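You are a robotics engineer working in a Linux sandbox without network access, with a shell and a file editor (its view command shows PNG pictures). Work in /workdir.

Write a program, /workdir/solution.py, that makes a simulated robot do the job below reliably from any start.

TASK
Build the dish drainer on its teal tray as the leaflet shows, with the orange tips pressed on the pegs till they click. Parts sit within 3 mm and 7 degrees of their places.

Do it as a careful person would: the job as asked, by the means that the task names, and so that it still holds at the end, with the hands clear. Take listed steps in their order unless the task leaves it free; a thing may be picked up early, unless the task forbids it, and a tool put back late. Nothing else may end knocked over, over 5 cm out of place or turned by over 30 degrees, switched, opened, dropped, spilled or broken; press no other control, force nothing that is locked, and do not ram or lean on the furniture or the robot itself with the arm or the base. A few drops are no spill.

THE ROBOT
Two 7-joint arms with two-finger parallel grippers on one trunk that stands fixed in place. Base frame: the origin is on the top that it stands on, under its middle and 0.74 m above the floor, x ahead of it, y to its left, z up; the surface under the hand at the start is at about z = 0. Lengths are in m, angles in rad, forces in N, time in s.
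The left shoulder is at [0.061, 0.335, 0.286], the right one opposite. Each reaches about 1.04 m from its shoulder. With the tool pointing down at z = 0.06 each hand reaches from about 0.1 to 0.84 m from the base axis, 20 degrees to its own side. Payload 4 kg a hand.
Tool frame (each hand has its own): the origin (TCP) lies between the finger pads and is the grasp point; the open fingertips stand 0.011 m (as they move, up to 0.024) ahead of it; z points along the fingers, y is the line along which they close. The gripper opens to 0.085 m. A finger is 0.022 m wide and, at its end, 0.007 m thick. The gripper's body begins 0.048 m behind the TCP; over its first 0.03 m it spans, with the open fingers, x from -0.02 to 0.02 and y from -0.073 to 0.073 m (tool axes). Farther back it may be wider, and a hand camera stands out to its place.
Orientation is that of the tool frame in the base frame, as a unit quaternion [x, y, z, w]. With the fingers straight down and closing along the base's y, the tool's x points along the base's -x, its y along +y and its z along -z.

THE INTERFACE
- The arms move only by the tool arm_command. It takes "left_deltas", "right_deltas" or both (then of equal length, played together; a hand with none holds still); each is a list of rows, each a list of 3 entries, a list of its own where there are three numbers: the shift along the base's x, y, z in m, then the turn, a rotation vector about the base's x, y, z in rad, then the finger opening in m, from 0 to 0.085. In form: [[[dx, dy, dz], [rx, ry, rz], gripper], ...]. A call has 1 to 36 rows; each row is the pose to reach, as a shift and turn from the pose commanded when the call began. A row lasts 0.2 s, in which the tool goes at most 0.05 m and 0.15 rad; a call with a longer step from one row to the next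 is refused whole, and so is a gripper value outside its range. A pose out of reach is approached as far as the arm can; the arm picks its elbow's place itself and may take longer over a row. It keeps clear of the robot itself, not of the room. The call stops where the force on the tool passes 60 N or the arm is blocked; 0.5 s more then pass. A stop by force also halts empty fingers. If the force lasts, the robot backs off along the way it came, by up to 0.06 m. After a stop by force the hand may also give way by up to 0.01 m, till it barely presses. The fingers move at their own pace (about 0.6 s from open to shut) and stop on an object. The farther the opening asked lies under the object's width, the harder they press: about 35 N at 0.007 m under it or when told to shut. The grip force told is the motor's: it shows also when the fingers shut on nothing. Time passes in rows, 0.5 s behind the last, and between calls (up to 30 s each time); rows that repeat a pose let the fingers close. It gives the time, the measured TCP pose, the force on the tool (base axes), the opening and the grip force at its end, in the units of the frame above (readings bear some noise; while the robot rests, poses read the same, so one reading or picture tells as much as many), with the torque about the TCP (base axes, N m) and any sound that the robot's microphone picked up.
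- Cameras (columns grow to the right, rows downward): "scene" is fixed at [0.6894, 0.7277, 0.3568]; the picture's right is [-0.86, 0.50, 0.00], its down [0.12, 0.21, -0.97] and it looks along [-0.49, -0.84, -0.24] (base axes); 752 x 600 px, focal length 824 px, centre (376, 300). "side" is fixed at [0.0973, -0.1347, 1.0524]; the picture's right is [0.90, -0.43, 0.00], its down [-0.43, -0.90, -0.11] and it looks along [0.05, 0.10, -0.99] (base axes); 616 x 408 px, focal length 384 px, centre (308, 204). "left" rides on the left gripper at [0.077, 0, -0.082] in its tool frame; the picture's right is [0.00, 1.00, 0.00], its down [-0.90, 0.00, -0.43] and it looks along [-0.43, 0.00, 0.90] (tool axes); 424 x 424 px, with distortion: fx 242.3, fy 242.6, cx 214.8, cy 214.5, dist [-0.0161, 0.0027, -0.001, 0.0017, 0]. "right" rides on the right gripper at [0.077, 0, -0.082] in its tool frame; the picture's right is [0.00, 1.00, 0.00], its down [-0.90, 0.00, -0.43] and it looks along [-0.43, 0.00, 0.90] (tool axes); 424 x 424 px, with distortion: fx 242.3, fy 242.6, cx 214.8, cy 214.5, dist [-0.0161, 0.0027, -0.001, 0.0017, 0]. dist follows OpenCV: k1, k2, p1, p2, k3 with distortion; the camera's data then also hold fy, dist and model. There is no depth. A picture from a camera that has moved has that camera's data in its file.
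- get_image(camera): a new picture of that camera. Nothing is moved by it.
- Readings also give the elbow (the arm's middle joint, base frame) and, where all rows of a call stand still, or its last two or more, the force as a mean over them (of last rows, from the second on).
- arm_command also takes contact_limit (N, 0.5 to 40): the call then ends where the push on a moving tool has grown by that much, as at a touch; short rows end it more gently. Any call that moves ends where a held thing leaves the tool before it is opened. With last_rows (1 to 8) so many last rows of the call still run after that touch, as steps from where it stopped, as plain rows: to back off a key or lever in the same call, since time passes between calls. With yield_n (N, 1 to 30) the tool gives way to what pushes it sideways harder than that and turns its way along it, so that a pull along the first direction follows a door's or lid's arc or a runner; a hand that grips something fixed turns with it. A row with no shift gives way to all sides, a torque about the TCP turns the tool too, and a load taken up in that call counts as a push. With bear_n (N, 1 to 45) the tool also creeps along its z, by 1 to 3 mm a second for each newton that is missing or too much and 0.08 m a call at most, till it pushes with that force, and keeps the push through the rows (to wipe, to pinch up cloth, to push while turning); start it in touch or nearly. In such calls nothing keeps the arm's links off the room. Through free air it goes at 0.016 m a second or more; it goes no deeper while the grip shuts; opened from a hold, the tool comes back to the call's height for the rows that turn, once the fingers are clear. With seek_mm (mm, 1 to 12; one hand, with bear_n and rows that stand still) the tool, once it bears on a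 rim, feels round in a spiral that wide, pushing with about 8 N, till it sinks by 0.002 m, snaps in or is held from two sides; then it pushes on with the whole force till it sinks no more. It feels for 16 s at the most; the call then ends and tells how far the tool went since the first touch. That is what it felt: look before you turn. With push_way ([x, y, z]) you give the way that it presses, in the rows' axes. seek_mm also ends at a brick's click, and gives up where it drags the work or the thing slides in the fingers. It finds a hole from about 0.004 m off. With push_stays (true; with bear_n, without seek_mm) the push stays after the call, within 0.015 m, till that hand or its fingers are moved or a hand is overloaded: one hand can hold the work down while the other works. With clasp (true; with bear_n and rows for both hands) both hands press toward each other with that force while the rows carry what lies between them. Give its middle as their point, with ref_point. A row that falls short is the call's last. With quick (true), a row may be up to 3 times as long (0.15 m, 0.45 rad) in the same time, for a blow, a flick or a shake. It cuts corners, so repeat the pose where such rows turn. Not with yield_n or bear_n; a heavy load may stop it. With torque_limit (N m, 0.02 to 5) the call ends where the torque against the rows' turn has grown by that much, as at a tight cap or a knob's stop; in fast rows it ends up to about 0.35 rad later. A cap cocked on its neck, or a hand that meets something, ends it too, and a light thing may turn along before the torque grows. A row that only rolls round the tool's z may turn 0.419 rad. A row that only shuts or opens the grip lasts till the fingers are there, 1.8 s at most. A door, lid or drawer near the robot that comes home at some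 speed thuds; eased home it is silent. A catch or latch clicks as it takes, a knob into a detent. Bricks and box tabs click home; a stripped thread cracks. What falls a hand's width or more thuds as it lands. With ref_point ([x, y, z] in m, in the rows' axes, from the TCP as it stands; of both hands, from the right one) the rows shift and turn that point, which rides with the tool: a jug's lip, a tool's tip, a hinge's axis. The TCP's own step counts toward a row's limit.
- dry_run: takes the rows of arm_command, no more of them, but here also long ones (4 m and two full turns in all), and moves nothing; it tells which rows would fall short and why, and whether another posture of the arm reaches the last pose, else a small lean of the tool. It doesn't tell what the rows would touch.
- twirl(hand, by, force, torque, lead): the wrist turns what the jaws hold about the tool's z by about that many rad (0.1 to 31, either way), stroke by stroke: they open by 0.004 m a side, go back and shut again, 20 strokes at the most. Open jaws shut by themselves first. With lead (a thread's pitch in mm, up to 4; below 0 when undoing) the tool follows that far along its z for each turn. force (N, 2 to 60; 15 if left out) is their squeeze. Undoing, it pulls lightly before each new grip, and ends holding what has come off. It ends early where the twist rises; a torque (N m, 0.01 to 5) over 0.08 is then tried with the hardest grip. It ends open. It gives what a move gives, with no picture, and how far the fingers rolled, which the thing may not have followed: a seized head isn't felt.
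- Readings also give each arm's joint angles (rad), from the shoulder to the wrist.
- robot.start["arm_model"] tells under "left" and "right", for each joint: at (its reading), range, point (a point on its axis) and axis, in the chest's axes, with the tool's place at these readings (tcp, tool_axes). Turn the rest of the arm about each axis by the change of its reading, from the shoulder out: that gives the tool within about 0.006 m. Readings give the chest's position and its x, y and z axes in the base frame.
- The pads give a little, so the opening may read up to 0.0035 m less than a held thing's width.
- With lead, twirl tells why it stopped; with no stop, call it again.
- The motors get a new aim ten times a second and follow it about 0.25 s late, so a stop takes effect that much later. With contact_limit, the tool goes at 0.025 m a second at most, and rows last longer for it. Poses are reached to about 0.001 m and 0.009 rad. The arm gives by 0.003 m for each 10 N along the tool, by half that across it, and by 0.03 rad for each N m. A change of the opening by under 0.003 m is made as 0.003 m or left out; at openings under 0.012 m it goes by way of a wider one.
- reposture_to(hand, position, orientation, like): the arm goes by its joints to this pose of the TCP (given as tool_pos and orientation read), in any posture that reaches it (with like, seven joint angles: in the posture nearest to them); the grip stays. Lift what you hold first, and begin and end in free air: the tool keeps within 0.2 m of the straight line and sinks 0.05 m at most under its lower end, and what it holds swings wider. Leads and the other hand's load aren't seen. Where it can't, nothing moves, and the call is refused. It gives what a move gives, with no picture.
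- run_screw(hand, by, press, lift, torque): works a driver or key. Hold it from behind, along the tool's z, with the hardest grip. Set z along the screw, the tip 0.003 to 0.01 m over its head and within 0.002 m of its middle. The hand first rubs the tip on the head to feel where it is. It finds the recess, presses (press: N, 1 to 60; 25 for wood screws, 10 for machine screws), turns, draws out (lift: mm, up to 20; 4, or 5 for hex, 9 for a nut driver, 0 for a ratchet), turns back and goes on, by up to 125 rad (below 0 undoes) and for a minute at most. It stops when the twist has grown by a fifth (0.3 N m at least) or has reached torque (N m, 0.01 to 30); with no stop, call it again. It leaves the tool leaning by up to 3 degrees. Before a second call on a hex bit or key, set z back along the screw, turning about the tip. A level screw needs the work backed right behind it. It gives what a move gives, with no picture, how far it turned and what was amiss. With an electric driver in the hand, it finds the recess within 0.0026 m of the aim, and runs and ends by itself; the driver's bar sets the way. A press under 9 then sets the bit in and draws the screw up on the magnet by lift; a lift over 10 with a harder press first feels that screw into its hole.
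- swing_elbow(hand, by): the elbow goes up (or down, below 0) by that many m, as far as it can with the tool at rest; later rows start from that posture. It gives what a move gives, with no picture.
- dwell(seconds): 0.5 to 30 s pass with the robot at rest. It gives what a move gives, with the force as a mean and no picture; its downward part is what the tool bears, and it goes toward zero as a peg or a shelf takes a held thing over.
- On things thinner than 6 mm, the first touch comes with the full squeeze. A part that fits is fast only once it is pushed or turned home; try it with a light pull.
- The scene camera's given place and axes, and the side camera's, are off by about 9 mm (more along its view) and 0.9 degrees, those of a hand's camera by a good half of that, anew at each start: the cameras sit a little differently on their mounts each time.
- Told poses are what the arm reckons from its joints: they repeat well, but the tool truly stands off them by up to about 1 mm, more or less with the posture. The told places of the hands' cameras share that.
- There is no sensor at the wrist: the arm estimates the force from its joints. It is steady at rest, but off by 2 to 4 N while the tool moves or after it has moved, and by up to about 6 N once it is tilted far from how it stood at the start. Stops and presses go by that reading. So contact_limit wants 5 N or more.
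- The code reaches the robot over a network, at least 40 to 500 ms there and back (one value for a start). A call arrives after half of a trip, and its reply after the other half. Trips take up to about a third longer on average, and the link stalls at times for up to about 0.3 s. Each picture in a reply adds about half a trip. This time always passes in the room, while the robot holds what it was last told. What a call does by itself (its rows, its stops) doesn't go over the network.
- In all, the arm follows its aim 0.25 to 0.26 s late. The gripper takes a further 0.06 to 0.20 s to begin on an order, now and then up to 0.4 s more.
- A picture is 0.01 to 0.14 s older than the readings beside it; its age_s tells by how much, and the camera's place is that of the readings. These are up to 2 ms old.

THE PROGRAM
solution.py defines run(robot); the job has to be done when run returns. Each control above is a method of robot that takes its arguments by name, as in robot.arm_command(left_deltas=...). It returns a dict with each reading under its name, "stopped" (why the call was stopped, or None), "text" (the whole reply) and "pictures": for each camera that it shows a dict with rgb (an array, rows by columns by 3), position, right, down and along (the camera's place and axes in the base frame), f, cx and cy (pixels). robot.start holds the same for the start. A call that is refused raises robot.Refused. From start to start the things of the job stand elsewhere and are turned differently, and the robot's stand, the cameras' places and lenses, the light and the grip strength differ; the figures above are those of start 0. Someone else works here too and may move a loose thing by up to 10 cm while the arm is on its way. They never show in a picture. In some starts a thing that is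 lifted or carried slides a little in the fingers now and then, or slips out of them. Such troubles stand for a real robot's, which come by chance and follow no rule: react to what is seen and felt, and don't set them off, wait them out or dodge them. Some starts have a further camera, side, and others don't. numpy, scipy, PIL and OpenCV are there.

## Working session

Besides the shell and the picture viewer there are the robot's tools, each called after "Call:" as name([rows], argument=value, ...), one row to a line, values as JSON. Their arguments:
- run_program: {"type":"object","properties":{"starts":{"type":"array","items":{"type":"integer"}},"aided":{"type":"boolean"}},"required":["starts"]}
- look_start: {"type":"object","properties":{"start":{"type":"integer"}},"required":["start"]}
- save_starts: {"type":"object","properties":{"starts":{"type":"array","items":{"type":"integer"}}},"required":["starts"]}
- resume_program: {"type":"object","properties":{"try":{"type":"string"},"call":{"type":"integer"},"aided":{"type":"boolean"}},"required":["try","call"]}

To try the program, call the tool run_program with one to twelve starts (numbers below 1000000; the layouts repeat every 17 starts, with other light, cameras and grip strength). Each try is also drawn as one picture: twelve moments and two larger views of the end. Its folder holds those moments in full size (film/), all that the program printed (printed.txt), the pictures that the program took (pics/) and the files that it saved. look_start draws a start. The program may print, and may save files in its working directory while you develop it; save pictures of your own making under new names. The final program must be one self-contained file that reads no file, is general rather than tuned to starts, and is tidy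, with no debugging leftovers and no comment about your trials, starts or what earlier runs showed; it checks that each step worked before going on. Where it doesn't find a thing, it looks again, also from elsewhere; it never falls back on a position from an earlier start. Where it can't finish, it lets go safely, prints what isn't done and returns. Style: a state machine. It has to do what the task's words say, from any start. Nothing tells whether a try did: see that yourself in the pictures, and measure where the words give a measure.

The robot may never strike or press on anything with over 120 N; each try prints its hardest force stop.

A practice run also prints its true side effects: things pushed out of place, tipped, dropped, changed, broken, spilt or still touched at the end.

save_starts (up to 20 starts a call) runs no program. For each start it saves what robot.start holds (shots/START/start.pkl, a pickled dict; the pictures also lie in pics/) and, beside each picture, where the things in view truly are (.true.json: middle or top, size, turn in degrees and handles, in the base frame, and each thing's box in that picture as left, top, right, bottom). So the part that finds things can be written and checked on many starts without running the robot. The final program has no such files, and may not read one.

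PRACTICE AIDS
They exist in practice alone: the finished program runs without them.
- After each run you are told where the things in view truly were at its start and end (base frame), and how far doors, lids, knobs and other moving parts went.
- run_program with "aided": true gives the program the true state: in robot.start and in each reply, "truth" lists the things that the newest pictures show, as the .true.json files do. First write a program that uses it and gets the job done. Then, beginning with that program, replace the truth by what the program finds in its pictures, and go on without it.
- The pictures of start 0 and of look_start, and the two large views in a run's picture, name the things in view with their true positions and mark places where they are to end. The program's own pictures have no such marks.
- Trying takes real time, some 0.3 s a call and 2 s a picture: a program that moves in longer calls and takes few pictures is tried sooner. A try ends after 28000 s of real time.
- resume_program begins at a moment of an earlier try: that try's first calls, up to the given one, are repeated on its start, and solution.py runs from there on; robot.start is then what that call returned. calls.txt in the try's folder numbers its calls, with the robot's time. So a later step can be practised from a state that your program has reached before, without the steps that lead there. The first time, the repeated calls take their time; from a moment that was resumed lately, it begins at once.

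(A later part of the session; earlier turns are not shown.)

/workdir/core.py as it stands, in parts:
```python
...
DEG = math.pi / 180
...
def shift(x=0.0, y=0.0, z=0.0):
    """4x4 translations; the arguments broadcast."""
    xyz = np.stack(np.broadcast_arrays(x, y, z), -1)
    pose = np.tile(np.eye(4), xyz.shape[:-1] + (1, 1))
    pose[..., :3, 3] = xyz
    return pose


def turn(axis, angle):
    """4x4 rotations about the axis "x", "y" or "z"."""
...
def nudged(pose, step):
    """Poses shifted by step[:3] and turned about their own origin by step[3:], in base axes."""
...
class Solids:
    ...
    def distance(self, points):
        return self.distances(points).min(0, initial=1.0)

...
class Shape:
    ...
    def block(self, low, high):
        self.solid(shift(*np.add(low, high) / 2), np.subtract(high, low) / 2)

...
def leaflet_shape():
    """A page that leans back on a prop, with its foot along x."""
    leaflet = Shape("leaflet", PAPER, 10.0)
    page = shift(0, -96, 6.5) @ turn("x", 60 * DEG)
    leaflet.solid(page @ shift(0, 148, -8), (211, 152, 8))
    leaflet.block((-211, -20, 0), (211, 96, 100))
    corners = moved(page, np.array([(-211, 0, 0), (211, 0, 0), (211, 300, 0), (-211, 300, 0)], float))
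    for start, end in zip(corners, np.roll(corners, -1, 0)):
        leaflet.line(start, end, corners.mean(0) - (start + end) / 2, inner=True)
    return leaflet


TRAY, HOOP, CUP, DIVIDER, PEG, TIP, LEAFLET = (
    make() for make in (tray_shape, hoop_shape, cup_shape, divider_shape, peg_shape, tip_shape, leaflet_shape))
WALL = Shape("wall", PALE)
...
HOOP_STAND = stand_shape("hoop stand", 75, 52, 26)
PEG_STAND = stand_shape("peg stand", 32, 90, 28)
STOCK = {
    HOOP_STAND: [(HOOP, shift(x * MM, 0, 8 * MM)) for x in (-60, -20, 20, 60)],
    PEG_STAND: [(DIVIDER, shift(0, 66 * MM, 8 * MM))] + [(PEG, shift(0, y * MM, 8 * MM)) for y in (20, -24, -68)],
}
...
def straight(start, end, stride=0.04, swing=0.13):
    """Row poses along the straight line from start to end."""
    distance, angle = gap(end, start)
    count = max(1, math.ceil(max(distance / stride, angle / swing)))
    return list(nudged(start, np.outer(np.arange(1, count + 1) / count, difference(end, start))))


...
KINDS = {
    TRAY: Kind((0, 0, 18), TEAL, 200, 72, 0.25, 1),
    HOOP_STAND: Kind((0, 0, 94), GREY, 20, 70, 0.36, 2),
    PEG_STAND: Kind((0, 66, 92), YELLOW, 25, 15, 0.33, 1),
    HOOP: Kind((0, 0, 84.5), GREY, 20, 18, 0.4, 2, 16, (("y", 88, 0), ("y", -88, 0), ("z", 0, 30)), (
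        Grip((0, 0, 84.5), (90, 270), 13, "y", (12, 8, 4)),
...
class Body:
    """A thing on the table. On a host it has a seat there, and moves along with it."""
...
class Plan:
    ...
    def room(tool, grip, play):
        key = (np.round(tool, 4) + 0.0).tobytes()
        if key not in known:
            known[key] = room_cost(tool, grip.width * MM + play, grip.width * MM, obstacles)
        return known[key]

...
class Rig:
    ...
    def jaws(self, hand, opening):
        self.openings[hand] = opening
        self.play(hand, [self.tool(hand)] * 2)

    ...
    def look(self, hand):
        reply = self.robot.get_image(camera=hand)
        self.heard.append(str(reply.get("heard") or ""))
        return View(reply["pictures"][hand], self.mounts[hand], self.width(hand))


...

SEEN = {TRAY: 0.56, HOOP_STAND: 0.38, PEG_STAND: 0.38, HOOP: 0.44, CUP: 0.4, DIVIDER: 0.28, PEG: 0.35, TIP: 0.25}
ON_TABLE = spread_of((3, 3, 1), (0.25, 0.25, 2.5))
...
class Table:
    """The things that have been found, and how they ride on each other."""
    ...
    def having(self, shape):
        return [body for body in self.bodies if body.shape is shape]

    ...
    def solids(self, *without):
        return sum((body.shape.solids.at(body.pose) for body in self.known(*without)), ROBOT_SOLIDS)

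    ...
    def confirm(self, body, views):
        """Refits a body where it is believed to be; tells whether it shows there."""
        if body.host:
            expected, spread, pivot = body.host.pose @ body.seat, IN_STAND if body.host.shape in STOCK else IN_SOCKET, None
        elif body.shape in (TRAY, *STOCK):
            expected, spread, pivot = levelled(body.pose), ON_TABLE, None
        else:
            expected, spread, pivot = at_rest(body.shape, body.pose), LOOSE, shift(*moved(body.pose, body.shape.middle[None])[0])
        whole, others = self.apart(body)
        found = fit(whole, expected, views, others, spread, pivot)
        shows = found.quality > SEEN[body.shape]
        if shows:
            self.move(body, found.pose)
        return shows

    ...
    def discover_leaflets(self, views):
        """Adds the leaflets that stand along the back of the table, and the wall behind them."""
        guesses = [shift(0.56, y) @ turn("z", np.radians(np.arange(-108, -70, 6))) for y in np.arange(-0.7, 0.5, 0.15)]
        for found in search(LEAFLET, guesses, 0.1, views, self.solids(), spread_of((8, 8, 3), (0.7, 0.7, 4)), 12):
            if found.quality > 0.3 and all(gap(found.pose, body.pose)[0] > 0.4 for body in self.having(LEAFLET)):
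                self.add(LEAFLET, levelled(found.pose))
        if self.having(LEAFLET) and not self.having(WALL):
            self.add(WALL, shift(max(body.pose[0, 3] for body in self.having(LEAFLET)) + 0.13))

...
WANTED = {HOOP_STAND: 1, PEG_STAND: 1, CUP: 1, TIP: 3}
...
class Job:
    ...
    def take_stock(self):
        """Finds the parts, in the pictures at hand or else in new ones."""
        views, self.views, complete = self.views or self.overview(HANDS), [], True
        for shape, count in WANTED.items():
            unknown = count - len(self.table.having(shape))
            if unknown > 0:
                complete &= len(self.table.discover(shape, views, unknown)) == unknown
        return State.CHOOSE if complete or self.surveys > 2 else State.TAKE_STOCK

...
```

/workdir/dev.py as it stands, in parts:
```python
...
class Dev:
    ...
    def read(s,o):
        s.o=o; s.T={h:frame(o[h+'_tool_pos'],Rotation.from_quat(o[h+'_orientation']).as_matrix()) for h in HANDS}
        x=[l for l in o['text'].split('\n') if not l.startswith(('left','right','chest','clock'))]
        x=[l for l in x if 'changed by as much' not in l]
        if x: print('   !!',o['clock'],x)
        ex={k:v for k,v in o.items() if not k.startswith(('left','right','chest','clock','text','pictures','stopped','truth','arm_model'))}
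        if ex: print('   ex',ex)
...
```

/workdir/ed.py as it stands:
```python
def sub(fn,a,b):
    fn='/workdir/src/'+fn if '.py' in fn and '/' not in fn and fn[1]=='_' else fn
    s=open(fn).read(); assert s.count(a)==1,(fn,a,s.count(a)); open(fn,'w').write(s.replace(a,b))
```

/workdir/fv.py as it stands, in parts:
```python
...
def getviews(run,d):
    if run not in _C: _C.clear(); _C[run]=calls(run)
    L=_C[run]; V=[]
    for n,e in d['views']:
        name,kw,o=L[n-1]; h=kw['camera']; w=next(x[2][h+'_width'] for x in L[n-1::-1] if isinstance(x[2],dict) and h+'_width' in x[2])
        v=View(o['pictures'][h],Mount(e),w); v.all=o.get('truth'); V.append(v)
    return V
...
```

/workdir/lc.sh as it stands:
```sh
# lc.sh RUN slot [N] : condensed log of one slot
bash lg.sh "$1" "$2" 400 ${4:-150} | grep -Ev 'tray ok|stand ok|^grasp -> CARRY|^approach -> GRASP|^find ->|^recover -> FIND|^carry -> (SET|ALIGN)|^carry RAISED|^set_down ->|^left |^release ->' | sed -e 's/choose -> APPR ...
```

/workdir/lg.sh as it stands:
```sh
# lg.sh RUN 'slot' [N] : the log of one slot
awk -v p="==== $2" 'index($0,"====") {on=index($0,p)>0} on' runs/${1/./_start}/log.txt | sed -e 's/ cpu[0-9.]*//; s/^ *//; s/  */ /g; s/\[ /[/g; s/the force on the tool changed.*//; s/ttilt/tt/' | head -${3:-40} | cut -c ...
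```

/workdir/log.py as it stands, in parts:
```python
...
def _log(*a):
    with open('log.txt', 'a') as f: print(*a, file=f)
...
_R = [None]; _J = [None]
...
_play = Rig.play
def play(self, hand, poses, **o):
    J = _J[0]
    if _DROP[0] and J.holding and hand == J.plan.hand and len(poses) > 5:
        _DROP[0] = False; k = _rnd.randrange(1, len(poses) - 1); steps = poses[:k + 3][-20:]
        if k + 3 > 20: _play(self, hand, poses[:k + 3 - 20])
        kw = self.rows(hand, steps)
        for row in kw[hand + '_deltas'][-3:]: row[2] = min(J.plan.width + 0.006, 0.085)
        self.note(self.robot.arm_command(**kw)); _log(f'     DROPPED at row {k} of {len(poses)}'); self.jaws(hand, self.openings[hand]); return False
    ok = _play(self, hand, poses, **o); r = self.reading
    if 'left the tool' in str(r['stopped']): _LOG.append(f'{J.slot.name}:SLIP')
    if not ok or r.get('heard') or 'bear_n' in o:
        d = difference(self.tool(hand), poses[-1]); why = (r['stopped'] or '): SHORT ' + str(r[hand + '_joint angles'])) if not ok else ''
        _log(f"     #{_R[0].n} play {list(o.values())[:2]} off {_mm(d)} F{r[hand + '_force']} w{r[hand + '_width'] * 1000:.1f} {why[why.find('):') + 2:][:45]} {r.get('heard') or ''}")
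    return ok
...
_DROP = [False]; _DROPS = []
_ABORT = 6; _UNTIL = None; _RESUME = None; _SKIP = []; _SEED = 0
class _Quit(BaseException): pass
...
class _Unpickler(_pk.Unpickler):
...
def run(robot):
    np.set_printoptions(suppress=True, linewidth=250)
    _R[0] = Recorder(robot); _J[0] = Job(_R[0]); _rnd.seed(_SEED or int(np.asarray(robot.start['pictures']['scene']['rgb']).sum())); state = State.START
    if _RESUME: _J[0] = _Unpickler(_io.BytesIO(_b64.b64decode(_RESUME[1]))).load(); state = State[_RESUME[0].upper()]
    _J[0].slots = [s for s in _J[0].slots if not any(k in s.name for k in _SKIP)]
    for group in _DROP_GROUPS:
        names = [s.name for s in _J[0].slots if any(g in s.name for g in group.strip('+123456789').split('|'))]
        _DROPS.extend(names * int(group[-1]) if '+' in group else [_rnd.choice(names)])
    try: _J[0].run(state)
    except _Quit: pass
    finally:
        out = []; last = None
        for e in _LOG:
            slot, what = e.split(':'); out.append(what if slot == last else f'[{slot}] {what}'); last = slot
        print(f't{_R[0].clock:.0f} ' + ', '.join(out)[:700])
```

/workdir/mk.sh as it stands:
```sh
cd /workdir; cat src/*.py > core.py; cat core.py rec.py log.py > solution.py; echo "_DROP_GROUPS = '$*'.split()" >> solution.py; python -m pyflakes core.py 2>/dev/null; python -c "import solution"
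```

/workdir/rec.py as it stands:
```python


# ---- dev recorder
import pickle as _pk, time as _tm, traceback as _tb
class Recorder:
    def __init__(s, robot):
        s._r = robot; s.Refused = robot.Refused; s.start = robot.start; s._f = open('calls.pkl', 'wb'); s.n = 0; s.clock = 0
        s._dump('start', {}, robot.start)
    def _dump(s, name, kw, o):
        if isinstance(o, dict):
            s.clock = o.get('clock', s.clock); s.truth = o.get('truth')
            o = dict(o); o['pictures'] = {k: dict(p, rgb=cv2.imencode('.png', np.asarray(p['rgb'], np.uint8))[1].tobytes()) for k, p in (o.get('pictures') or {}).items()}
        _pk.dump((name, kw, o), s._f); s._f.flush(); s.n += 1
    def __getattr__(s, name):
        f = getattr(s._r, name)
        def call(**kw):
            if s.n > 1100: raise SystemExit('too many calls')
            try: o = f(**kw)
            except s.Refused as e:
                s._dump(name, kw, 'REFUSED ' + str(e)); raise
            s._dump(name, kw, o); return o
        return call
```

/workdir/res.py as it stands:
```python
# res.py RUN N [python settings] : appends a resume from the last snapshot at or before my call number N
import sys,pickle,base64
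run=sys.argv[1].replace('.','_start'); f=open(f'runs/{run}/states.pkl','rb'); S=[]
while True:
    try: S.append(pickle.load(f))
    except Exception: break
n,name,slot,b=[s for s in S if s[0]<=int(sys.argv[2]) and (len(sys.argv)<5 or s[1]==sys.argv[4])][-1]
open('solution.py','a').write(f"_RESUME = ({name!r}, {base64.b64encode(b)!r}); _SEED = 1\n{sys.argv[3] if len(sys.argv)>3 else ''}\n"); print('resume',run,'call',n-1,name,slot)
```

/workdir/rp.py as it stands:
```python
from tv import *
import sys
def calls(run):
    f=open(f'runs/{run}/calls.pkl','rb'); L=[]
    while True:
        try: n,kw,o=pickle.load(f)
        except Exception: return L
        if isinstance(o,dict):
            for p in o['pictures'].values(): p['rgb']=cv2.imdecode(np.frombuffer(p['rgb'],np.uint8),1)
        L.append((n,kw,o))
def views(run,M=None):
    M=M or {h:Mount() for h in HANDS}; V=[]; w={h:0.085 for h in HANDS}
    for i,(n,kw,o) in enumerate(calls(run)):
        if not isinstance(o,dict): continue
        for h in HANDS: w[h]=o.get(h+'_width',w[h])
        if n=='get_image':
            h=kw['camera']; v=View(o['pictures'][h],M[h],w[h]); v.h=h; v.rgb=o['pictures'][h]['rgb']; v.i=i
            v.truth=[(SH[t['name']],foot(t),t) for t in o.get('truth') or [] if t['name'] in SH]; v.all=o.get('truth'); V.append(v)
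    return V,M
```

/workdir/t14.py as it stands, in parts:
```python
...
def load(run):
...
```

```bash
cd /workdir; bash lc.sh 018.27 "peg 1" 40 170; echo; bash lc.sh 018.27 "peg 2" 50 170
```

```text
 #1 t377 peg 1 right lean 16 w12 cost 0.8 at [267. -307. 9.] tilt 0.2
#3 peg ok v1 q0.48 s77 d[0.2 0.1 -0.1] r0.3 tilt 0.6 err [0. 0. 0.6] tt 0
#6 peg ok v1 q0.46 s89 d[-0.1 0.3 -0.1] r0.5 tilt 0.1 err [0.2 -0.1 0.5] tt 0
DROPPED at row 3 of 17
#23 rediscover peg True v4 q0.59 e58 [424. -121. 6.] t91 err [199.7 180.6 -55. ] tt 0
 #23 t421 peg 1 right lean 23 w12 cost 1.0 at [224. -303. 10.] tilt 0.4
#26 peg ok v1 q0.41 s83 d[0.1 0.8 -0. ] r0.3 tilt 0.3 err [-0.3 -0.1 0.5] tt 0
#29 peg ok v1 q0.47 s89 d[-0.4 -1.3 -0.3] r1.7 tilt 1.9 err [-1.8 -0.3 0.2] tt 0
#33 held peg v1 q0.49 ev 40/42 d[-0.1 -1. 0. ] r0.6 tilt 0.6 err [-2.1 -1.6 1.1] tt 2
#35 held peg v1 q0.59 ev 55/56 d[0.2 0.5 0.1] r0.2 tilt 0.2 err [-1.8 -1.4 0.6] tt 1
#37 held peg v1 q0.60 ev 56/56 d[-0.2 0.4 -0.2] r0.3 tilt 0.2 err [-1.1 -0.7 1.3] tt 1
#39 held peg v1 q0.60 ev 59/59 d[0.4 -0.1 -0. ] r0.2 tilt 0.3 err [-1.7 -1.6 0.9] tt 2
#41 held peg v1 q0.59 ev 55/56 d[-0.3 -0. 0. ] r0.2 tilt 0.4 err [-1.7 -1.7 0.8] tt 2
align -> INSERT #41 t468 misfit [-0.6 0.1 23.7] lean 0.4 w12.0
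#42 play [7] off [-0.3 -0.5 5.5] F[1.3, 0.2, 2.3] w12.0 
insert -> PRESS #42 t472 left 0.5
#43 peg ok v1 q0.48 s91 d[0.2 0.2 -0.4] r0.3 tilt 0.1 err [-1.7 -1.5 0.6] tt 2
press -> RELEASE #43 t472 left 0.2
#46 peg ok v1 q0.78 s83 d[0. -0.1 -0.4] r0.3 tilt 0.4 err [-0.9 -0.8 -0.4] tt 0
check -> CHOOSE #46 t475 misfit [0.2 0.1 -0.3] lean 0.4 w20.8

 #46 t475 peg 2 right lean 30 w12 cost 1.4 at [180. -299. 9.] tilt 0.2
#48 peg ok v1 q0.57 s83 d[0.1 0.1 0. ] r0.1 tilt 0.1 err [-1.3 -0.5 -0.6] tt 0
#51 peg ok v1 q0.62 s87 d[0.3 -0. 0.4] r0.3 tilt 0.4 err [-1.3 -0.5 -0.2] tt 0
DROPPED at row 10 of 16
#68 rediscover peg True v4 q0.44 e47 [11. -99. 8.] t96 err [-0.1 -1.8 2.2] tt 90
choose -> FIND #68 t520 
#78 rediscover peg True v4 q0.56 e90 [11. -98. 6.] t91 err [0.2 -0.8 0. ] tt 90
choose -> FIND #78 t552 
#87 rediscover peg True v4 q0.55 e76 [425. -191. 6.] t89 err [180.3 -196.8 -61. ] tt 0
choose -> FIND #87 t587 
#94 play [] off [16.4 3. 15.5] F[0.4, 0.4, 1.2] w85.1 SHORT [3.06, 1.377, 2.625, 2.271, -0.661, 1. 
find RAISED Blocked() line travel 1504
recover -> CHOOSE #95 t622 
choose -> FIND #95 t622 
```

View /workdir/runs/018_start27/film.png

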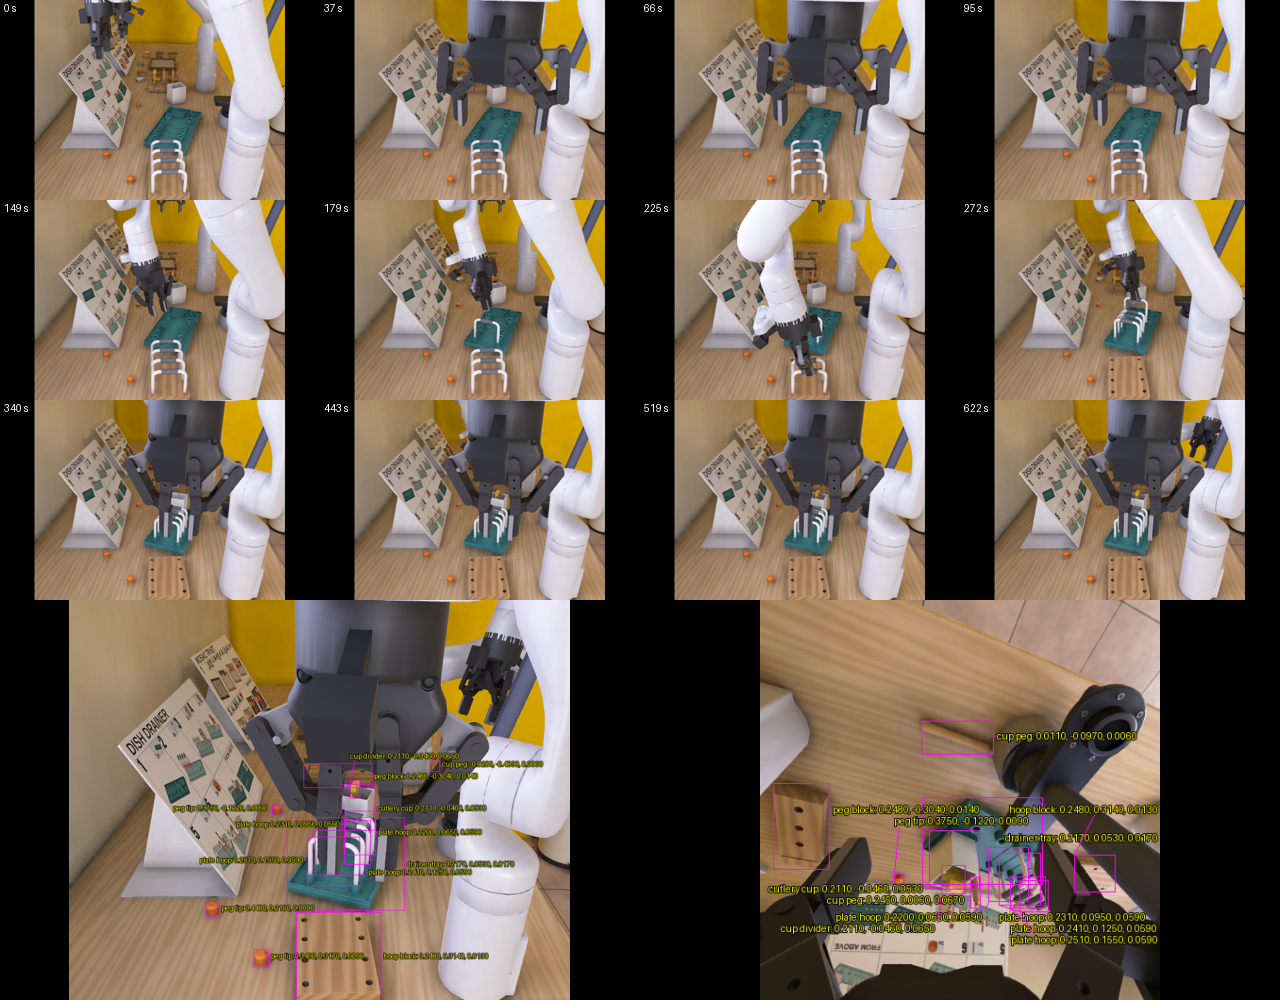

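```bash
cd /workdir; grep -n -A12 "left the tool" runs/013_start0/log.txt | cut -c1-190 | sed 's/  */ /g' | head -30; for r in 013_start2 013_start3 013_start7 015_start7; do grep -A3 "left the tool" runs/$r/log.txt | grep -E "rediscover|cup (ok|NO)" | head -1| cut -c1-200 | sed 's/  */ /g'; done; cat tr.py
```

```text
288: #272 play {} off [ 20.6 -70.6 33.2] F[-0.6, -0.9, -1.0] w1.2 stopped in row 20 (right hand): the held thing left the tool; the commanded thud
289- carry RAISED Blocked() line self.travel(hand, lifted(self.tool_over_seat(self.slot.depth + 0.03), self.riding(hand)))
290- recover -> FIND #273 t534 cpu0.0 
291- search peg q0.55 s35 [314. 176. 6.] t90 | q0.54 s21 [220. 159. 6.] t90 | q0.52 s27 [315. 156. 6.] t90 | q0.52 s20 [213. 162. 6.] t90 | q0.21 s3 [295. 273. 6.] t90
292- find -> CHOOSE #281 t547 cpu3.1 
293- choose -> FIND #281 t547 cpu0.2 
294- search peg q0.62 s34 [368. -22. 1.] t0 | q0.56 s8 [ 337. -126. 6.] t90 | q0.51 s7 [ 355. -121. 6.] t90 | q0.11 s5 [ 288. -141. 6.] t90 | q0.10 s5 [ 391. -126. 6.] t90
295- find -> CHOOSE #290 t570 cpu3.0 
296- choose -> APPROACH #290 t570 cpu2.0 ==== peg 3 left lean 0 cost 1.0 at [368. -22. 1.] tilt 0.2
297- #293 peg ok q0.66 s15 d[ 0. 0.9 -0. ] r0.0 tilt 0.2 err [ -2.8 -2.5 -13.7] ttilt 0
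298- approach -> GRASP #293 t582 cpu0.1 
299- #296 peg ok q0.65 s23 d[ 0.1 -0.3 0. ] r0.1 tilt 0.2 err [ -2.7 -2.8 -13.6] ttilt 0
300- grasp -> CARRY #298 t589 cpu0.1 
 #316 rediscover cup True v4 q0.85 e330 [198. -93. 64.] t15 | q0.85 e330 [198. -93. 64.] t15 | q0.85 e329 [198. -93. 64.] t15 err [-1. -0. -0.4] tt 15
# tr.py RUN a b name : true places along the calls
from rp import *
L=calls(sys.argv[1].replace('.','_start')); a,b=map(int,sys.argv[2:4]); last=None
for i in range(a-1,b):
    n,kw,o=L[i]
    if not isinstance(o,dict): print(i+1,n,o); continue
    T=[(np.round(np.array(t['centre'])*1000).astype(int).tolist(),t['yaw'],t['tilt']) for t in o.get('truth') or [] if sys.argv[4] in t['name']]
    h=next((h for h in HANDS if h+'_deltas' in kw),None)
    print(i+1,n[:3],h and len(kw[h+'_deltas']),o.get('clock',''),h and (np.round(np.array(o[h+'_tool_pos'])*1000).astype(int).tolist(),o[h+'_width']),(o.get('stopped') or '')[:70],o.get('heard') or '',T if T!=last else ''); last=T
```

```bash
cd /workdir; python tr.py 013.0 270 282 "cup peg" | cut -c1-260; python tr.py 017.29 229 236 "cup peg" | cut -c1-260
```

```text
270 arm 2 526.8 ([208, -309, 101], 0.012)   [([205, -311, 61], -100.0, 0), ([296, -90, 67], -74.0, 0), ([371, -19, 67], -173.0, 0)]
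271 arm 4 528.1 ([208, -308, 131], 0.012)   [([205, -311, 90], -100.0, 0), ([296, -90, 67], -74.0, 0), ([371, -19, 67], -173.0, 0)]
272 arm 20 532.6 ([304, -101, 265], 0.0012) stopped in row 20 (right hand): the held thing left the tool; the comm thud [([315, -168, 16], 12.0, 80), ([296, -90, 67], -74.0, 0), ([371, -19, 67], -173.0, 0)]
273 arm 2 533.6 ([304, -101, 265], 0.0012)   [([315, -168, 15], 12.0, 79), ([296, -90, 67], -74.0, 0), ([371, -19, 67], -173.0, 0)]
274 arm 2 534.6 ([304, -101, 265], 0.0012)   
275 arm 8 537.4 ([268, -63, 229], 0.0849)   
276 get None  None   
277 arm 19 541.9 ([350, -74, 228], 0.0849)   
278 get None  None   
279 arm 20 546.6 ([305, -151, 229], 0.0849)   
280 arm 1 547.4 ([305, -151, 229], 0.0849)   
281 get None  None   
282 arm 2 551.5 ([305, -151, 229], 0.0849)   
229 arm 2 485.8 ([273, -393, 103], 0.012)   [([226, -401, 61], -81.0, 0), ([269, -394, 61], -81.0, 0), ([379, -69, 67], 11.0, 0)]
230 arm 5 487.4 ([273, -393, 133], 0.012)   [([226, -401, 61], -81.0, 0), ([270, -394, 90], -81.0, 0), ([379, -69, 67], 11.0, 0)]
231 arm 18 490.9 ([296, -127, 234], 0.0015) stopped in row 16 (right hand): the held thing left the tool; the comm thud [([226, -401, 61], -81.0, 0), ([312, -175, 53], -3.0, 1), ([379, -69, 67], 11.0, 0)]
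232 arm 2 492.6 ([296, -127, 234], 0.0255)   [([226, -401, 61], -81.0, 0), ([312, -175, 53], -3.0, 0), ([379, -69, 67], 11.0, 0)]
233 arm 2 493.6 ([296, -127, 234], 0.0255)   
234 arm 2 494.5 ([296, -127, 234], 0.0255)   
235 arm 17 499.1 ([272, -131, 225], 0.0853)   
236 get None  None   
```

```bash
cd /workdir; cat t20.py; cat fv2.py | head -30; grep -n "search leaflet" runs/017_start27/log.txt | cut -c1-200
```

```text
# offline rediscover on recorded finds
from fv import *
import core
ALL={s.name:s for s in (*KINDS,LEAFLET,WALL)}
def finds(run):
    f=open(f'runs/{run}/finds.pkl','rb'); L=[]
    while True:
        try: L.append(pickle.load(f))
        except Exception: return L
def scene(run,d):
    T=Table(); T.bodies=[Body(ALL[n],p) for n,p,l in d['bodies']]; T.lost=[b for b,(n,p,l) in zip(T.bodies,d['bodies']) if l]
    return T,T.bodies[d['body']],getviews(run,d)
if __name__=='__main__':
    ims=[]
    for a in sys.argv[1:]:
        p=a.split(':'); run=p[0].replace('.','_start')
        for d in finds(run):
            if len(p)>1 and d['n']!=int(p[1]): continue
            T,b,V=scene(run,d); A=[]; f0=core.fit
            def f(*a): r=f0(*a); A.append(r); return r
            core.fit=f; t=time.time(); ok=T.rediscover(b,V,d['seats']); core.fit=f0
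            tr={(tuple(np.round(np.array(t['centre'])*1000).astype(int).tolist()),t['tilt']) for v in V for t in v.all or [] if SH.get(t['name']) is b.shape}
            print(run,d['n'],b.shape.name,ok,f'{time.time()-t:.0f}s truth',tr)
            for r in sorted(A,key=lambda r:-r.evidence): print(f'   q{r.quality:.2f} e{r.evidence:.0f}',(moved(r.pose,b.shape.middle[None])[0]*1000).round(),round(math.degrees(math.acos(min(r.pose[2,2],1)))))
            ims+=[draw(v,[(b.shape,b.pose,T.solids(b))],k=2,crop=500) for v in V[:3]]
    mont(ims,'v/m1.png',3,1 if len(ims)<10 else 0.7)
# fv2.py RUN:n[:name] ... overlays from several runs
from fv import *
ims=[]; crop=800
for a in sys.argv[1:]:
    if a.isdigit(): crop=int(a); continue
    p=a.split(':'); run=p[0] if '_' in p[0] else p[0].replace('.','_start').zfill(0); n=int(p[1])
    D=[d for d in fits(run) if d['n']==n][::-1]
    if len(p)>2: D.sort(key=lambda d:not d['name'].startswith(p[2]))
    v=getviews(run,D[0])[0]; seen=set(); items=[]
    for d in D:
        if d['name'] not in seen: items.append((d['shape'],d['result'],d['others'])); seen.add(d['name'])
    ims.append(draw(v,items,k=4,crop=crop) if crop else draw(v,items,k=2))
mont(ims,'v/m1.png',2 if len(ims)<5 else 3,0.9 if len(ims)<5 else 0.7)
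3:     search leaflet q0.78 s21 [ 580. -685.   -0.] t0 | q0.77 s21 [ 581. -684.    0.] t0 | q0.76 s21 [ 579. -687.   -0.] t0 | q0.58 s141 [521. -22.  -6.] t0 | q0.56 s140 [516. -25.   5.] t0
```

```bash
cd /workdir; python t20.py 018.27:23 018.27:87 2>&1 | awk '/start/{c=0} c++<5'
```

```text
018_start27 23 peg True 14s truth {((180, -299, 61), 0), ((224, -302, 61), 0), ((-28, -409, 6), 90)}
   q0.59 e58 [ 424. -121.    6.] 91
   q0.60 e56 [ 423. -112.    6.] 91
   q0.54 e54 [ 424. -122.    6.] 91
   q0.59 e53 [ 424. -112.    5.] 92
018_start27 87 peg True 15s truth {((11, -97, 6), 90), ((-28, -409, 6), 90), ((245, 6, 67), 0)}
   q0.55 e76 [ 425. -191.    6.] 89
   q0.54 e70 [ 425. -190.    6.] 91
   q0.54 e70 [ 425. -190.    6.] 91
   q0.53 e69 [ 426. -200.    6.] 89
```

View /workdir/v/m1.png

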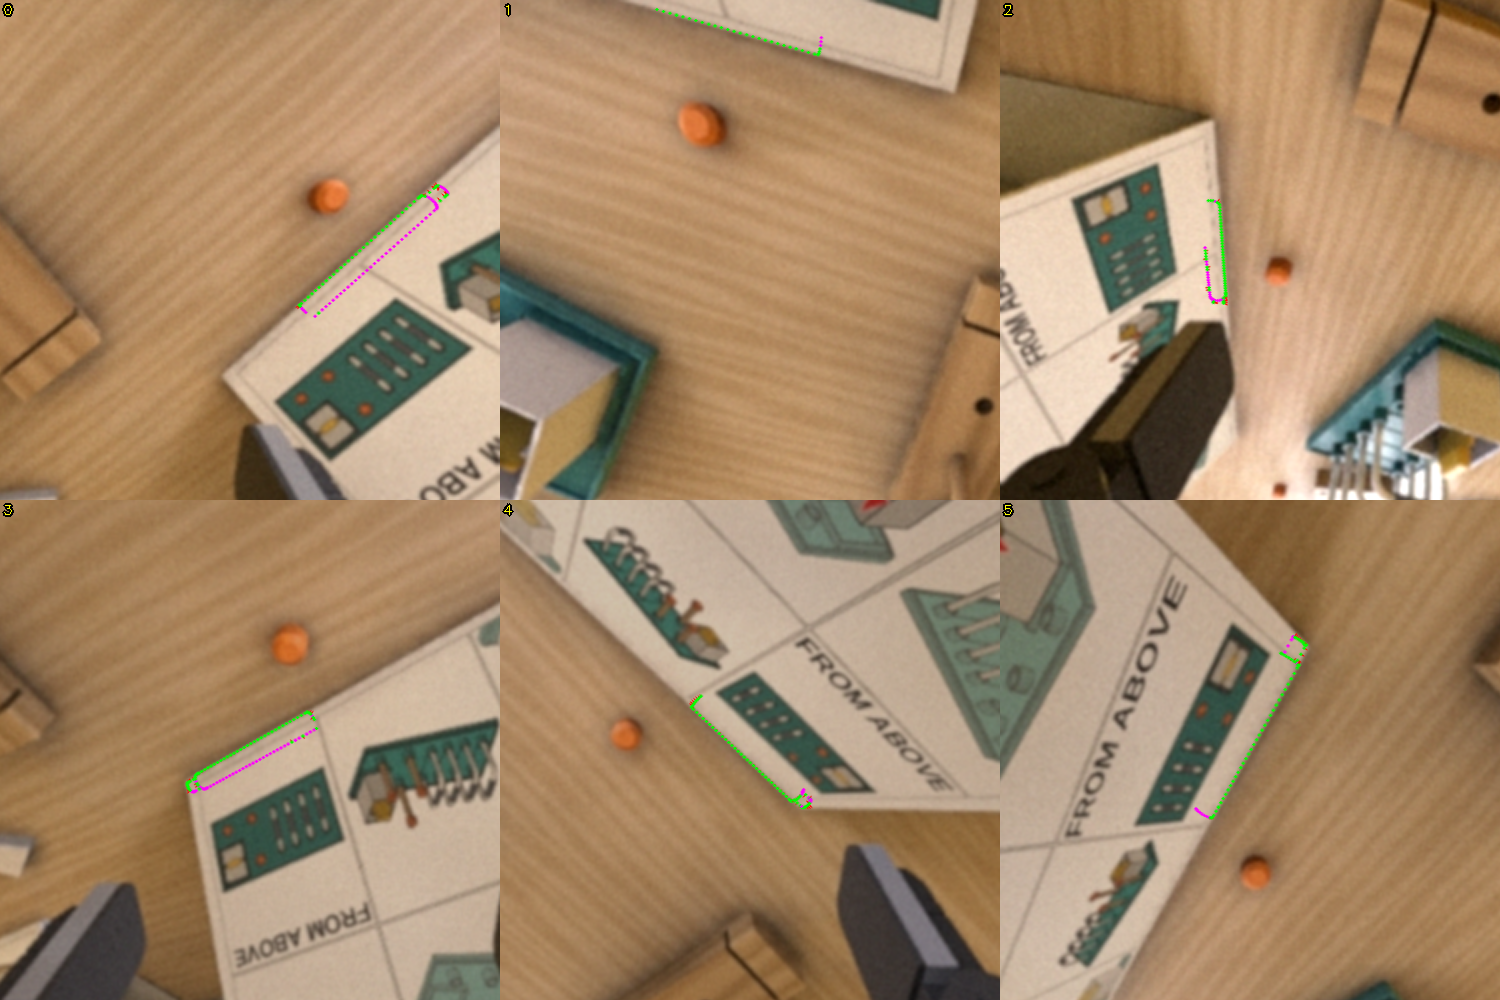

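```bash
cd /workdir; python - <<'E'
from ed import sub
sub('b_kit.py', """    leaflet.block((-211, -20, 0), (211, 96, 100))
""", """    leaflet.block((-211, -20, 0), (211, 96, 100))
    leaflet.block((-211, -95, -20), (211, -20, 8))
""")
sub('h_table.py', "SEEN = {TRAY: 0.56, HOOP_STAND: 0.38, PEG_STAND: 0.38, HOOP", "SEEN = {TRAY: 0.56, HOOP_STAND: 0.38, PEG_STAND: 0.38, LEAFLET: 0.3, HOOP")
sub('h_table.py', """        elif body.shape in (TRAY, *STOCK):
            expected""", """        elif body.shape in (TRAY, LEAFLET, *STOCK):
            expected""")
sub('h_table.py', "if found.quality > 0.3 and all(gap", "if found.quality > SEEN[LEAFLET] and all(gap")
sub('i_job.py', """        for shape, count in WANTED.items():""", """        for leaflet in self.table.having(LEAFLET):
            self.table.confirm(leaflet, views)
        for shape, count in WANTED.items():""")
s=open('log.py').read()
old=s[s.index("        _DROP[0] = False; k = _rnd"):s.index("    ok = _play(self, hand, poses, **o)")]
new="""        _DROP[0] = False; k = _rnd.randrange(1, len(poses) - 1); _play(self, hand, poses[:k + 1] + [poses[k]] * 2)
        self.openings[hand] = min(J.plan.width + 0.006, 0.085); _play(self, hand, [poses[k]] * 4); _log(f'     DROPPED at row {k} of {len(poses)}', (poses[k][:3, 3] * 1000).round()); self.jaws(hand, max(J.plan.width - 0.01, 0)); return False
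"""
open('log.py','w').write(s.replace(old,new))
E
cat > t22.py <<'E'
# leaflet refit on recorded surveys
from fv import *
import core
for run in sys.argv[1:]:
    run=run.replace('.','_start'); f=open(f'runs/{run}/states.pkl','rb'); n,name,slot,b=pickle.load(f)
    import solution as S, io
    S._R[0]=None; J=S._Unpickler(io.BytesIO(b)).load(); L=calls(run); V=[]
    for i,(nm,kw,o) in enumerate(L[:n]):
        if nm=='get_image':
            h=kw['camera']; V+=getviews(run,dict(views=[(i+1,J.rig.mounts[h].error)]))
    T=Table(); T.bodies=[Body({s.name:s for s in (*KINDS,LEAFLET,WALL)}[x.shape.name],x.pose) for x in J.table.bodies]
    tr=[t for v in V for t in v.all or [] if 'leaflet' in t['name']]
    for l in T.having(LEAFLET):
        p=l.pose; ok=T.confirm(l,V); print(run,len(V),ok,(p[:3,3]*1000).round(),(l.pose[:3,3]*1000).round(1),round(math.degrees(math.atan2(l.pose[1,0],l.pose[0,0])),1))
    print({(tuple(t['centre']),t['yaw']) for t in tr})
E
sh mk.sh; python t22.py 017.27 017.28 017.29 017.30
```

```text
017_start27 16 True [ 580. -685.    0.] [ 578.6 -689.2   -0.2] -89.8
017_start27 16 True [521. -22.   0.] [510.6 -30.   -1.6] -88.0
{((0.51, -0.029, 0.133), -88.0)}
017_start28 16 True [ 629. -691.    0.] [ 629.8 -688.7   -0.5] -89.9
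017_start28 16 True [586. 121.   0.] [586.6 126.1  -2.2] -94.7
{((0.586, 0.125, 0.133), -95.0)}
017_start29 16 True [ 625. -775.    0.] [ 623.9 -777.     0.1] -88.1
017_start29 16 True [618. -68.   0.] [616.2 -73.   -2.1] -92.1
{((0.616, -0.073, 0.133), -92.0)}
017_start30 16 True [ 580. -592.    0.] [ 577.8 -591.    -0.5] -90.3
017_start30 16 True [576. 104.   0.] [574.2 105.2  -2.1] -91.3
{((0.574, 0.105, 0.133), -91.0)}
```

```bash
cd /workdir; python - <<'E'
s=open('log.py').read()
s=s.replace("    _J[0].slots = [s for","    _HOOK(_J[0])\n    _J[0].slots = [s for").replace("_ABORT = 6;","_HOOK = lambda J: None\n_ABORT = 6;")
open('log.py','w').write(s)
E
cat > r27.sh <<'E'
# r27.sh CALL "settings" groups...
n=$1; s=$2; shift; shift; sh mk.sh "$@"
python res.py 017.27 $n "$s
def _HOOK(J): J.table.having(LEAFLET)[1].pose = shift(0.5106, -0.03) @ turn('z', -88 * DEG)" choose
E
sh r27.sh 173 "_UNTIL='peg 3'; _SEED=2" peg+1
```

```text
resume 017_start27 call 172 choose divider
```

Call:
resume_program(try="017_start27", call=172, aided=true)

```text
start 27: the program ran to its end; ended at 776 s after 129 calls; force stops 0; side effects: none; picture: runs/019_start27/film.png
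truly, at the start (base frame, m): drainer tray middle [0.217, 0.053, 0.017], turned -109.0 degrees; plate hoop middle [0.243, 0.374, 0.053], turned -86.0 degrees; plate hoop middle [0.246, 0.334, 0.053], turned -86.0 degrees; plate hoop middle [0.249, 0.294, 0.053], turned -86.0 degrees; plate hoop middle [0.252, 0.254, 0.053], turned -86.0 degrees; cup peg middle [0.18, -0.299, 0.061], turned -95.0 degrees; cup peg middle [0.224, -0.302, 0.061], turned -95.0 degrees; cup peg middle [0.268, -0.306, 0.061], turned -95.0 degrees; cutlery cup middle [0.208, -0.185, 0.039], turned 118.0 degrees; cup divider middle [0.314, -0.31, 0.055], turned -95.0 degrees; peg tip middle [0.44, 0.216, 0.009], turned 124.0 degrees; peg tip middle [0.349, 0.317, 0.009], turned 114.0 degrees; peg tip middle [0.375, -0.122, 0.009], turned -126.0 degrees; dish drainer leaflet middle [0.51, -0.029, 0.133], turned -88.0 degrees; tile shard middle [0.405, -0.424, 0.007], turned -38.0 degrees; tile shard middle [0.307, -0.423, 0.007], turned -120.0 degrees
truly, at the end (base frame, m): drainer tray middle [0.217, 0.053, 0.017], turned -109.0 degrees; plate hoop middle [0.231, 0.095, 0.059], turned -109.0 degrees; plate hoop middle [0.22, 0.065, 0.059], turned -109.0 degrees; plate hoop middle [0.241, 0.125, 0.059], turned -109.0 degrees; plate hoop middle [0.251, 0.155, 0.059], turned -109.0 degrees; cup peg middle [0.146, -0.024, 0.067], turned -54.0 degrees; cup peg middle [0.245, 0.005, 0.067], turned -34.0 degrees; cup peg middle [0.21, 0.019, 0.02], turned 40.0 degrees; cutlery cup middle [0.211, -0.046, 0.053], turned 71.0 degrees; cup divider middle [0.211, -0.046, 0.065], turned -109.0 degrees; peg tip middle [0.44, 0.216, 0.009], turned 124.0 degrees; peg tip middle [0.349, 0.317,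 0.009], turned 114.0 degrees; peg tip middle [0.375, -0.122, 0.009], turned -126.0 degrees; soap pump middle [0.325, 0.755, 0.079], turned -90.0 degrees; soap pump middle [0.385, 0.755, 0.079], turned -90.0 degrees; peg block middle [0.248, -0.305, 0.014], turned -95.0 degrees
t775 [peg 1] DROP, [peg 2] DROP, [peg 3] choose>lost peg, choose>lost peg, choose>lost peg, choose>lost peg, choose>lost peg, choose>lost peg, ABORT
```

```bash
cd /workdir; for p in 1 2 3; do bash lc.sh 019.27 "peg $p" 40 150 | grep -v "held peg v1"; echo; done; python fv2.py 0 019.27:129 2>&1 | tail -1; ls runs/019_start27/pics | tail -3
```

```text
 #1 t377 peg 1 right lean 16 w12 cost 0.8 at [267. -307. 9.] tilt 0.2
#3 peg ok v1 q0.46 s77 d[-0.1 0.5 -0. ] r0.2 tilt 0.3 err [-0.1 0.1 0.7] tt 0
#6 peg ok v1 q0.48 s89 d[0.2 -0.1 -0.1] r0.1 tilt 0.2 err [0.1 -0.1 0.6] tt 0
DROPPED at row 14 of 17 [246. 8. 235.]
#24 rediscover peg True v4 q0.81 e131 [210. 19. 21.] t90 err [0.3 -0.4 0.8] tt 90
 #24 t424 peg 1 right lean 23 w12 cost 1.0 at [224. -303. 10.] tilt 0.4
#26 peg ok v1 q0.40 s83 d[0.1 0.5 -0. ] r0.3 tilt 0.5 err [-0.2 0.3 0.3] tt 0
#29 peg ok v1 q0.49 s89 d[-0.3 -1. -0.1] r1.8 tilt 2.2 err [-1.9 -0. 0.2] tt 0
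align -> INSERT #39 t474 misfit [0. 0.1 24. ] lean 0.1 w12.0
#40 play [7] off [0. -0.3 5.6] F[-1.5, 0.2, 2.0] w12.0 
insert -> PRESS #40 t478 left 0.7
#41 peg ok v1 q0.47 s90 d[0.1 1. -0.4] r0.3 tilt 0.1 err [-0.9 -1.7 0.3] tt 2
press -> RELEASE #41 t478 left 0.6
#44 peg ok v1 q0.72 s84 d[0. -0.3 -0.6] r0.6 tilt 0.6 err [-0.9 0.4 -0.2] tt 0
check -> CHOOSE #44 t482 misfit [0.1 -0. -0.3] lean 0.6 w20.8

 #44 t482 peg 2 right lean 30 w12 cost 1.4 at [180. -298. 9.] tilt 0.3
#46 peg ok v1 q0.53 s83 d[0. 0. 0.1] r0.0 tilt 0.1 err [-1.5 -0.2 -0.7] tt 0
#49 peg ok v1 q0.61 s87 d[0.2 0.5 0.4] r0.5 tilt 0.5 err [-1.7 0.1 -0.3] tt 0
DROPPED at row 14 of 16 [146. -18. 232.]
#67 rediscover peg True v4 q0.61 e92 [146. -25. 67.] t0 err [-0.2 -1. 0.5] tt 0
 #67 t536 peg 2 right lean 0 w12 cost 0.2 at [145. -25. 15.] tilt 0.5
#69 peg ok v1 q0.57 s63 d[0.7 0.7 0.1] r0.1 tilt 0.5 err [0.4 -0.4 0.5] tt 0
#72 peg ok v1 q0.70 s84 d[-0.4 0.7 -0.1] r0.3 tilt 0.1 err [-0.2 0.1 0.5] tt 0
align -> INSERT #80 t580 misfit [0. 0.1 24.1] lean 0.1 w11.5
#81 play [7] off [0.3 0.3 6. ] F[0.3, 1.4, 0.9] w11.5 
insert -> PRESS #81 t584 left 1.0
#82 peg ok v1 q0.49 s83 d[-0.2 -0.1 -1.3] r0.4 tilt 0.4 err [-0.1 0.3 -0.6] tt 0
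press -> RELEASE #82 t584 left 0.8
#85 peg ok v1 q0.60 s65 d[-0.1 -0.2 0.6] r0.1 tilt 0.3 err [-0.2 -0.1 -0.2] tt 0
check -> CHOOSE #85 t588 misfit [0.1 0. 0.3] lean 0.3 w20.8
choose -> FIND #85 t588 
#94 rediscover peg True v4 q0.73 e117 [210. 18. 21.] t90 err [0.4 -0.5 1.3] tt 90
choose -> FIND #94 t617 
#103 rediscover peg True v4 q0.74 e124 [211. 18. 21.] t91 err [0.7 -0.7 1.1] tt 90
choose -> FIND #103 t656 
#112 rediscover peg True v4 q0.76 e143 [211. 19. 21.] t90 err [0.7 -0.4 1.3] tt 90
choose -> FIND #112 t696 
#121 rediscover peg True v4 q0.75 e121 [210. 19. 22.] t90 err [0.2 -0.2 1.6] tt 90
choose -> FIND #121 t738 
#130 rediscover peg True v4 q0.74 e116 [211. 19. 21.] t90 err [0.5 -0.4 1.1] tt 90
choose -> FIND #130 t775 


IndexError: list index out of range
343_right.png
345_right.json
345_right.png
```

View /workdir/runs/019_start27/pics/343_right.png

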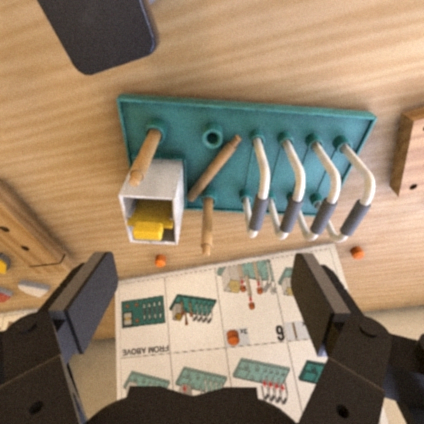

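```bash
cd /workdir; python - <<'E'
s=open('log.py').read()
s=s.replace("k = _rnd.randrange(1, len(poses) - 1);","room = J.table.solids(J.plan.part).distance(np.array([[*p[:2, 3], 0.02] for p in poses])); k = _rnd.choice([i for i in range(1, len(poses) - 1) if room[i] > min(_OPEN, room[1:-1].max() - 1e-6)]);").replace("_ABORT = 6;","_OPEN = -1; _ABORT = 5;")
open('log.py','w').write(s)
E
sh r27.sh 173 "_UNTIL='peg 3'; _SEED=3; _OPEN=0.05" peg+1
```

```text
resume 017_start27 call 172 choose divider
```

Call:
resume_program(try="017_start27", call=172, aided=true)

```text
start 27: the program ran to its end; ended at 665 s after 129 calls; force stops 0; side effects: none; picture: runs/020_start27/film.png
truly, at the start (base frame, m): drainer tray middle [0.217, 0.053, 0.017], turned -109.0 degrees; plate hoop middle [0.243, 0.374, 0.053], turned -86.0 degrees; plate hoop middle [0.246, 0.334, 0.053], turned -86.0 degrees; plate hoop middle [0.249, 0.294, 0.053], turned -86.0 degrees; plate hoop middle [0.252, 0.254, 0.053], turned -86.0 degrees; cup peg middle [0.18, -0.299, 0.061], turned -95.0 degrees; cup peg middle [0.224, -0.302, 0.061], turned -95.0 degrees; cup peg middle [0.268, -0.306, 0.061], turned -95.0 degrees; cutlery cup middle [0.208, -0.185, 0.039], turned 118.0 degrees; cup divider middle [0.314, -0.31, 0.055], turned -95.0 degrees; peg tip middle [0.44, 0.216, 0.009], turned 124.0 degrees; peg tip middle [0.349, 0.317, 0.009], turned 114.0 degrees; peg tip middle [0.375, -0.122, 0.009], turned -126.0 degrees; dish drainer leaflet middle [0.51, -0.029, 0.133], turned -88.0 degrees; tile shard middle [0.405, -0.424, 0.007], turned -38.0 degrees; tile shard middle [0.307, -0.423, 0.007], turned -120.0 degrees
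truly, at the end (base frame, m): drainer tray middle [0.217, 0.053, 0.017], turned -109.0 degrees; plate hoop middle [0.231, 0.095, 0.059], turned -109.0 degrees; plate hoop middle [0.22, 0.065, 0.059], turned -109.0 degrees; plate hoop middle [0.241, 0.125, 0.059], turned -109.0 degrees; plate hoop middle [0.251, 0.155, 0.059], turned -109.0 degrees; cup peg middle [0.166, 0.032, 0.067], turned -39.0 degrees; cup peg middle [0.146, -0.024, 0.067], turned 51.0 degrees; cup peg middle [0.244, 0.005, 0.067], turned -31.0 degrees; cutlery cup middle [0.211, -0.046, 0.053], turned 71.0 degrees; cup divider middle [0.211, -0.046, 0.065], turned -109.0 degrees; peg tip middle [0.44, 0.216, 0.009], turned 124.0 degrees; peg tip middle [0.349, 0.317, 0.009], turned 114.0 degrees; peg tip middle [0.375, -0.122, 0.009], turned -126.0 degrees; hoop block middle [0.248, 0.314, 0.013], turned -86.0 degrees; soap pump middle [0.325, 0.755, 0.079], turned -90.0 degrees; soap pump middle [0.385, 0.755, 0.079], turned -90.0 degrees
t665 [peg 1] DROP, [peg 2] DROP, [peg 3] DROP
```

```bash
cd /workdir; for p in 1 2 3; do bash lc.sh 020.27 "peg $p" 60 150 | grep -Ev "held peg v1|peg ok|^insert|^press|play"; echo; done
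```

```text
 #1 t377 peg 1 right lean 16 w12 cost 0.8 at [267. -307. 9.] tilt 0.2
DROPPED at row 8 of 17 [312. -165. 242.]
#24 rediscover peg True v4 q0.48 e65 [310. -169. 53.] t0 err [-0.8 -0.6 -1. ] tt 0
 #24 t423 peg 1 right lean 0 w12 cost 0.2 at [310. -169. 0.] tilt 0.0
align -> INSERT #38 t465 misfit [0.1 0.1 24.1] lean 0.1 w11.5
check -> CHOOSE #45 t478 misfit [-0. -0.1 -0. ] lean 0.6 w20.8

 #45 t478 peg 2 right lean 23 w12 cost 1.1 at [224. -303. 10.] tilt 0.4
DROPPED at row 9 of 19 [248. -168. 240.]
#66 rediscover peg True v4 q0.50 e73 [244. -172. 53.] t0 err [0.2 -0.2 -1. ] tt 0
 #66 t520 peg 2 right lean 8 w12 cost 0.4 at [244. -172. 0.] tilt 0.0
align -> INSERT #80 t560 misfit [0.3 -0.4 23.9] lean 0.4 w12.0
check -> CHOOSE #85 t567 misfit [0.1 0.2 -0. ] lean 0.1 w20.8

 #85 t567 peg 3 right lean 30 w12 cost 1.3 at [180. -299. 9.] tilt 0.4
DROPPED at row 11 of 23 [250. -164. 232.]
#107 rediscover peg True v4 q0.53 e79 [250. -165. 53.] t0 err [0.1 -0.5 -1. ] tt 0
 #107 t612 peg 3 right lean 8 w12 cost 0.4 at [250. -165. 0.] tilt 0.0
align -> INSERT #125 t657 misfit [-0.5 0.4 23.9] lean 0.2 w12.0
check -> CHOOSE #130 t665 misfit [0.1 -0.1 0.7] lean 0.4 w20.8
```

```bash
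cd /workdir; python - <<'E'
s=open('log.py').read()
s=s.replace("_play(self, hand, poses[:k + 1] + [poses[k]] * 2)\n","a = _rnd.uniform(0, 6.3); poses = poses[:k + 1] + straight(poses[k], nudged(poses[k], [0, 0, 0, _TILT * math.cos(a), _TILT * math.sin(a), 0])); k = len(poses) - 1; _play(self, hand, poses + [poses[k]] * 2)\n").replace("_OPEN = -1;","_TILT = 0; _OPEN = -1;")
open('log.py','w').write(s)
E
sh r27.sh 173 "_UNTIL='peg 3'; _SEED=4; _OPEN=0.05; _TILT=0.2" peg+1
```

```text
resume 017_start27 call 172 choose divider
```

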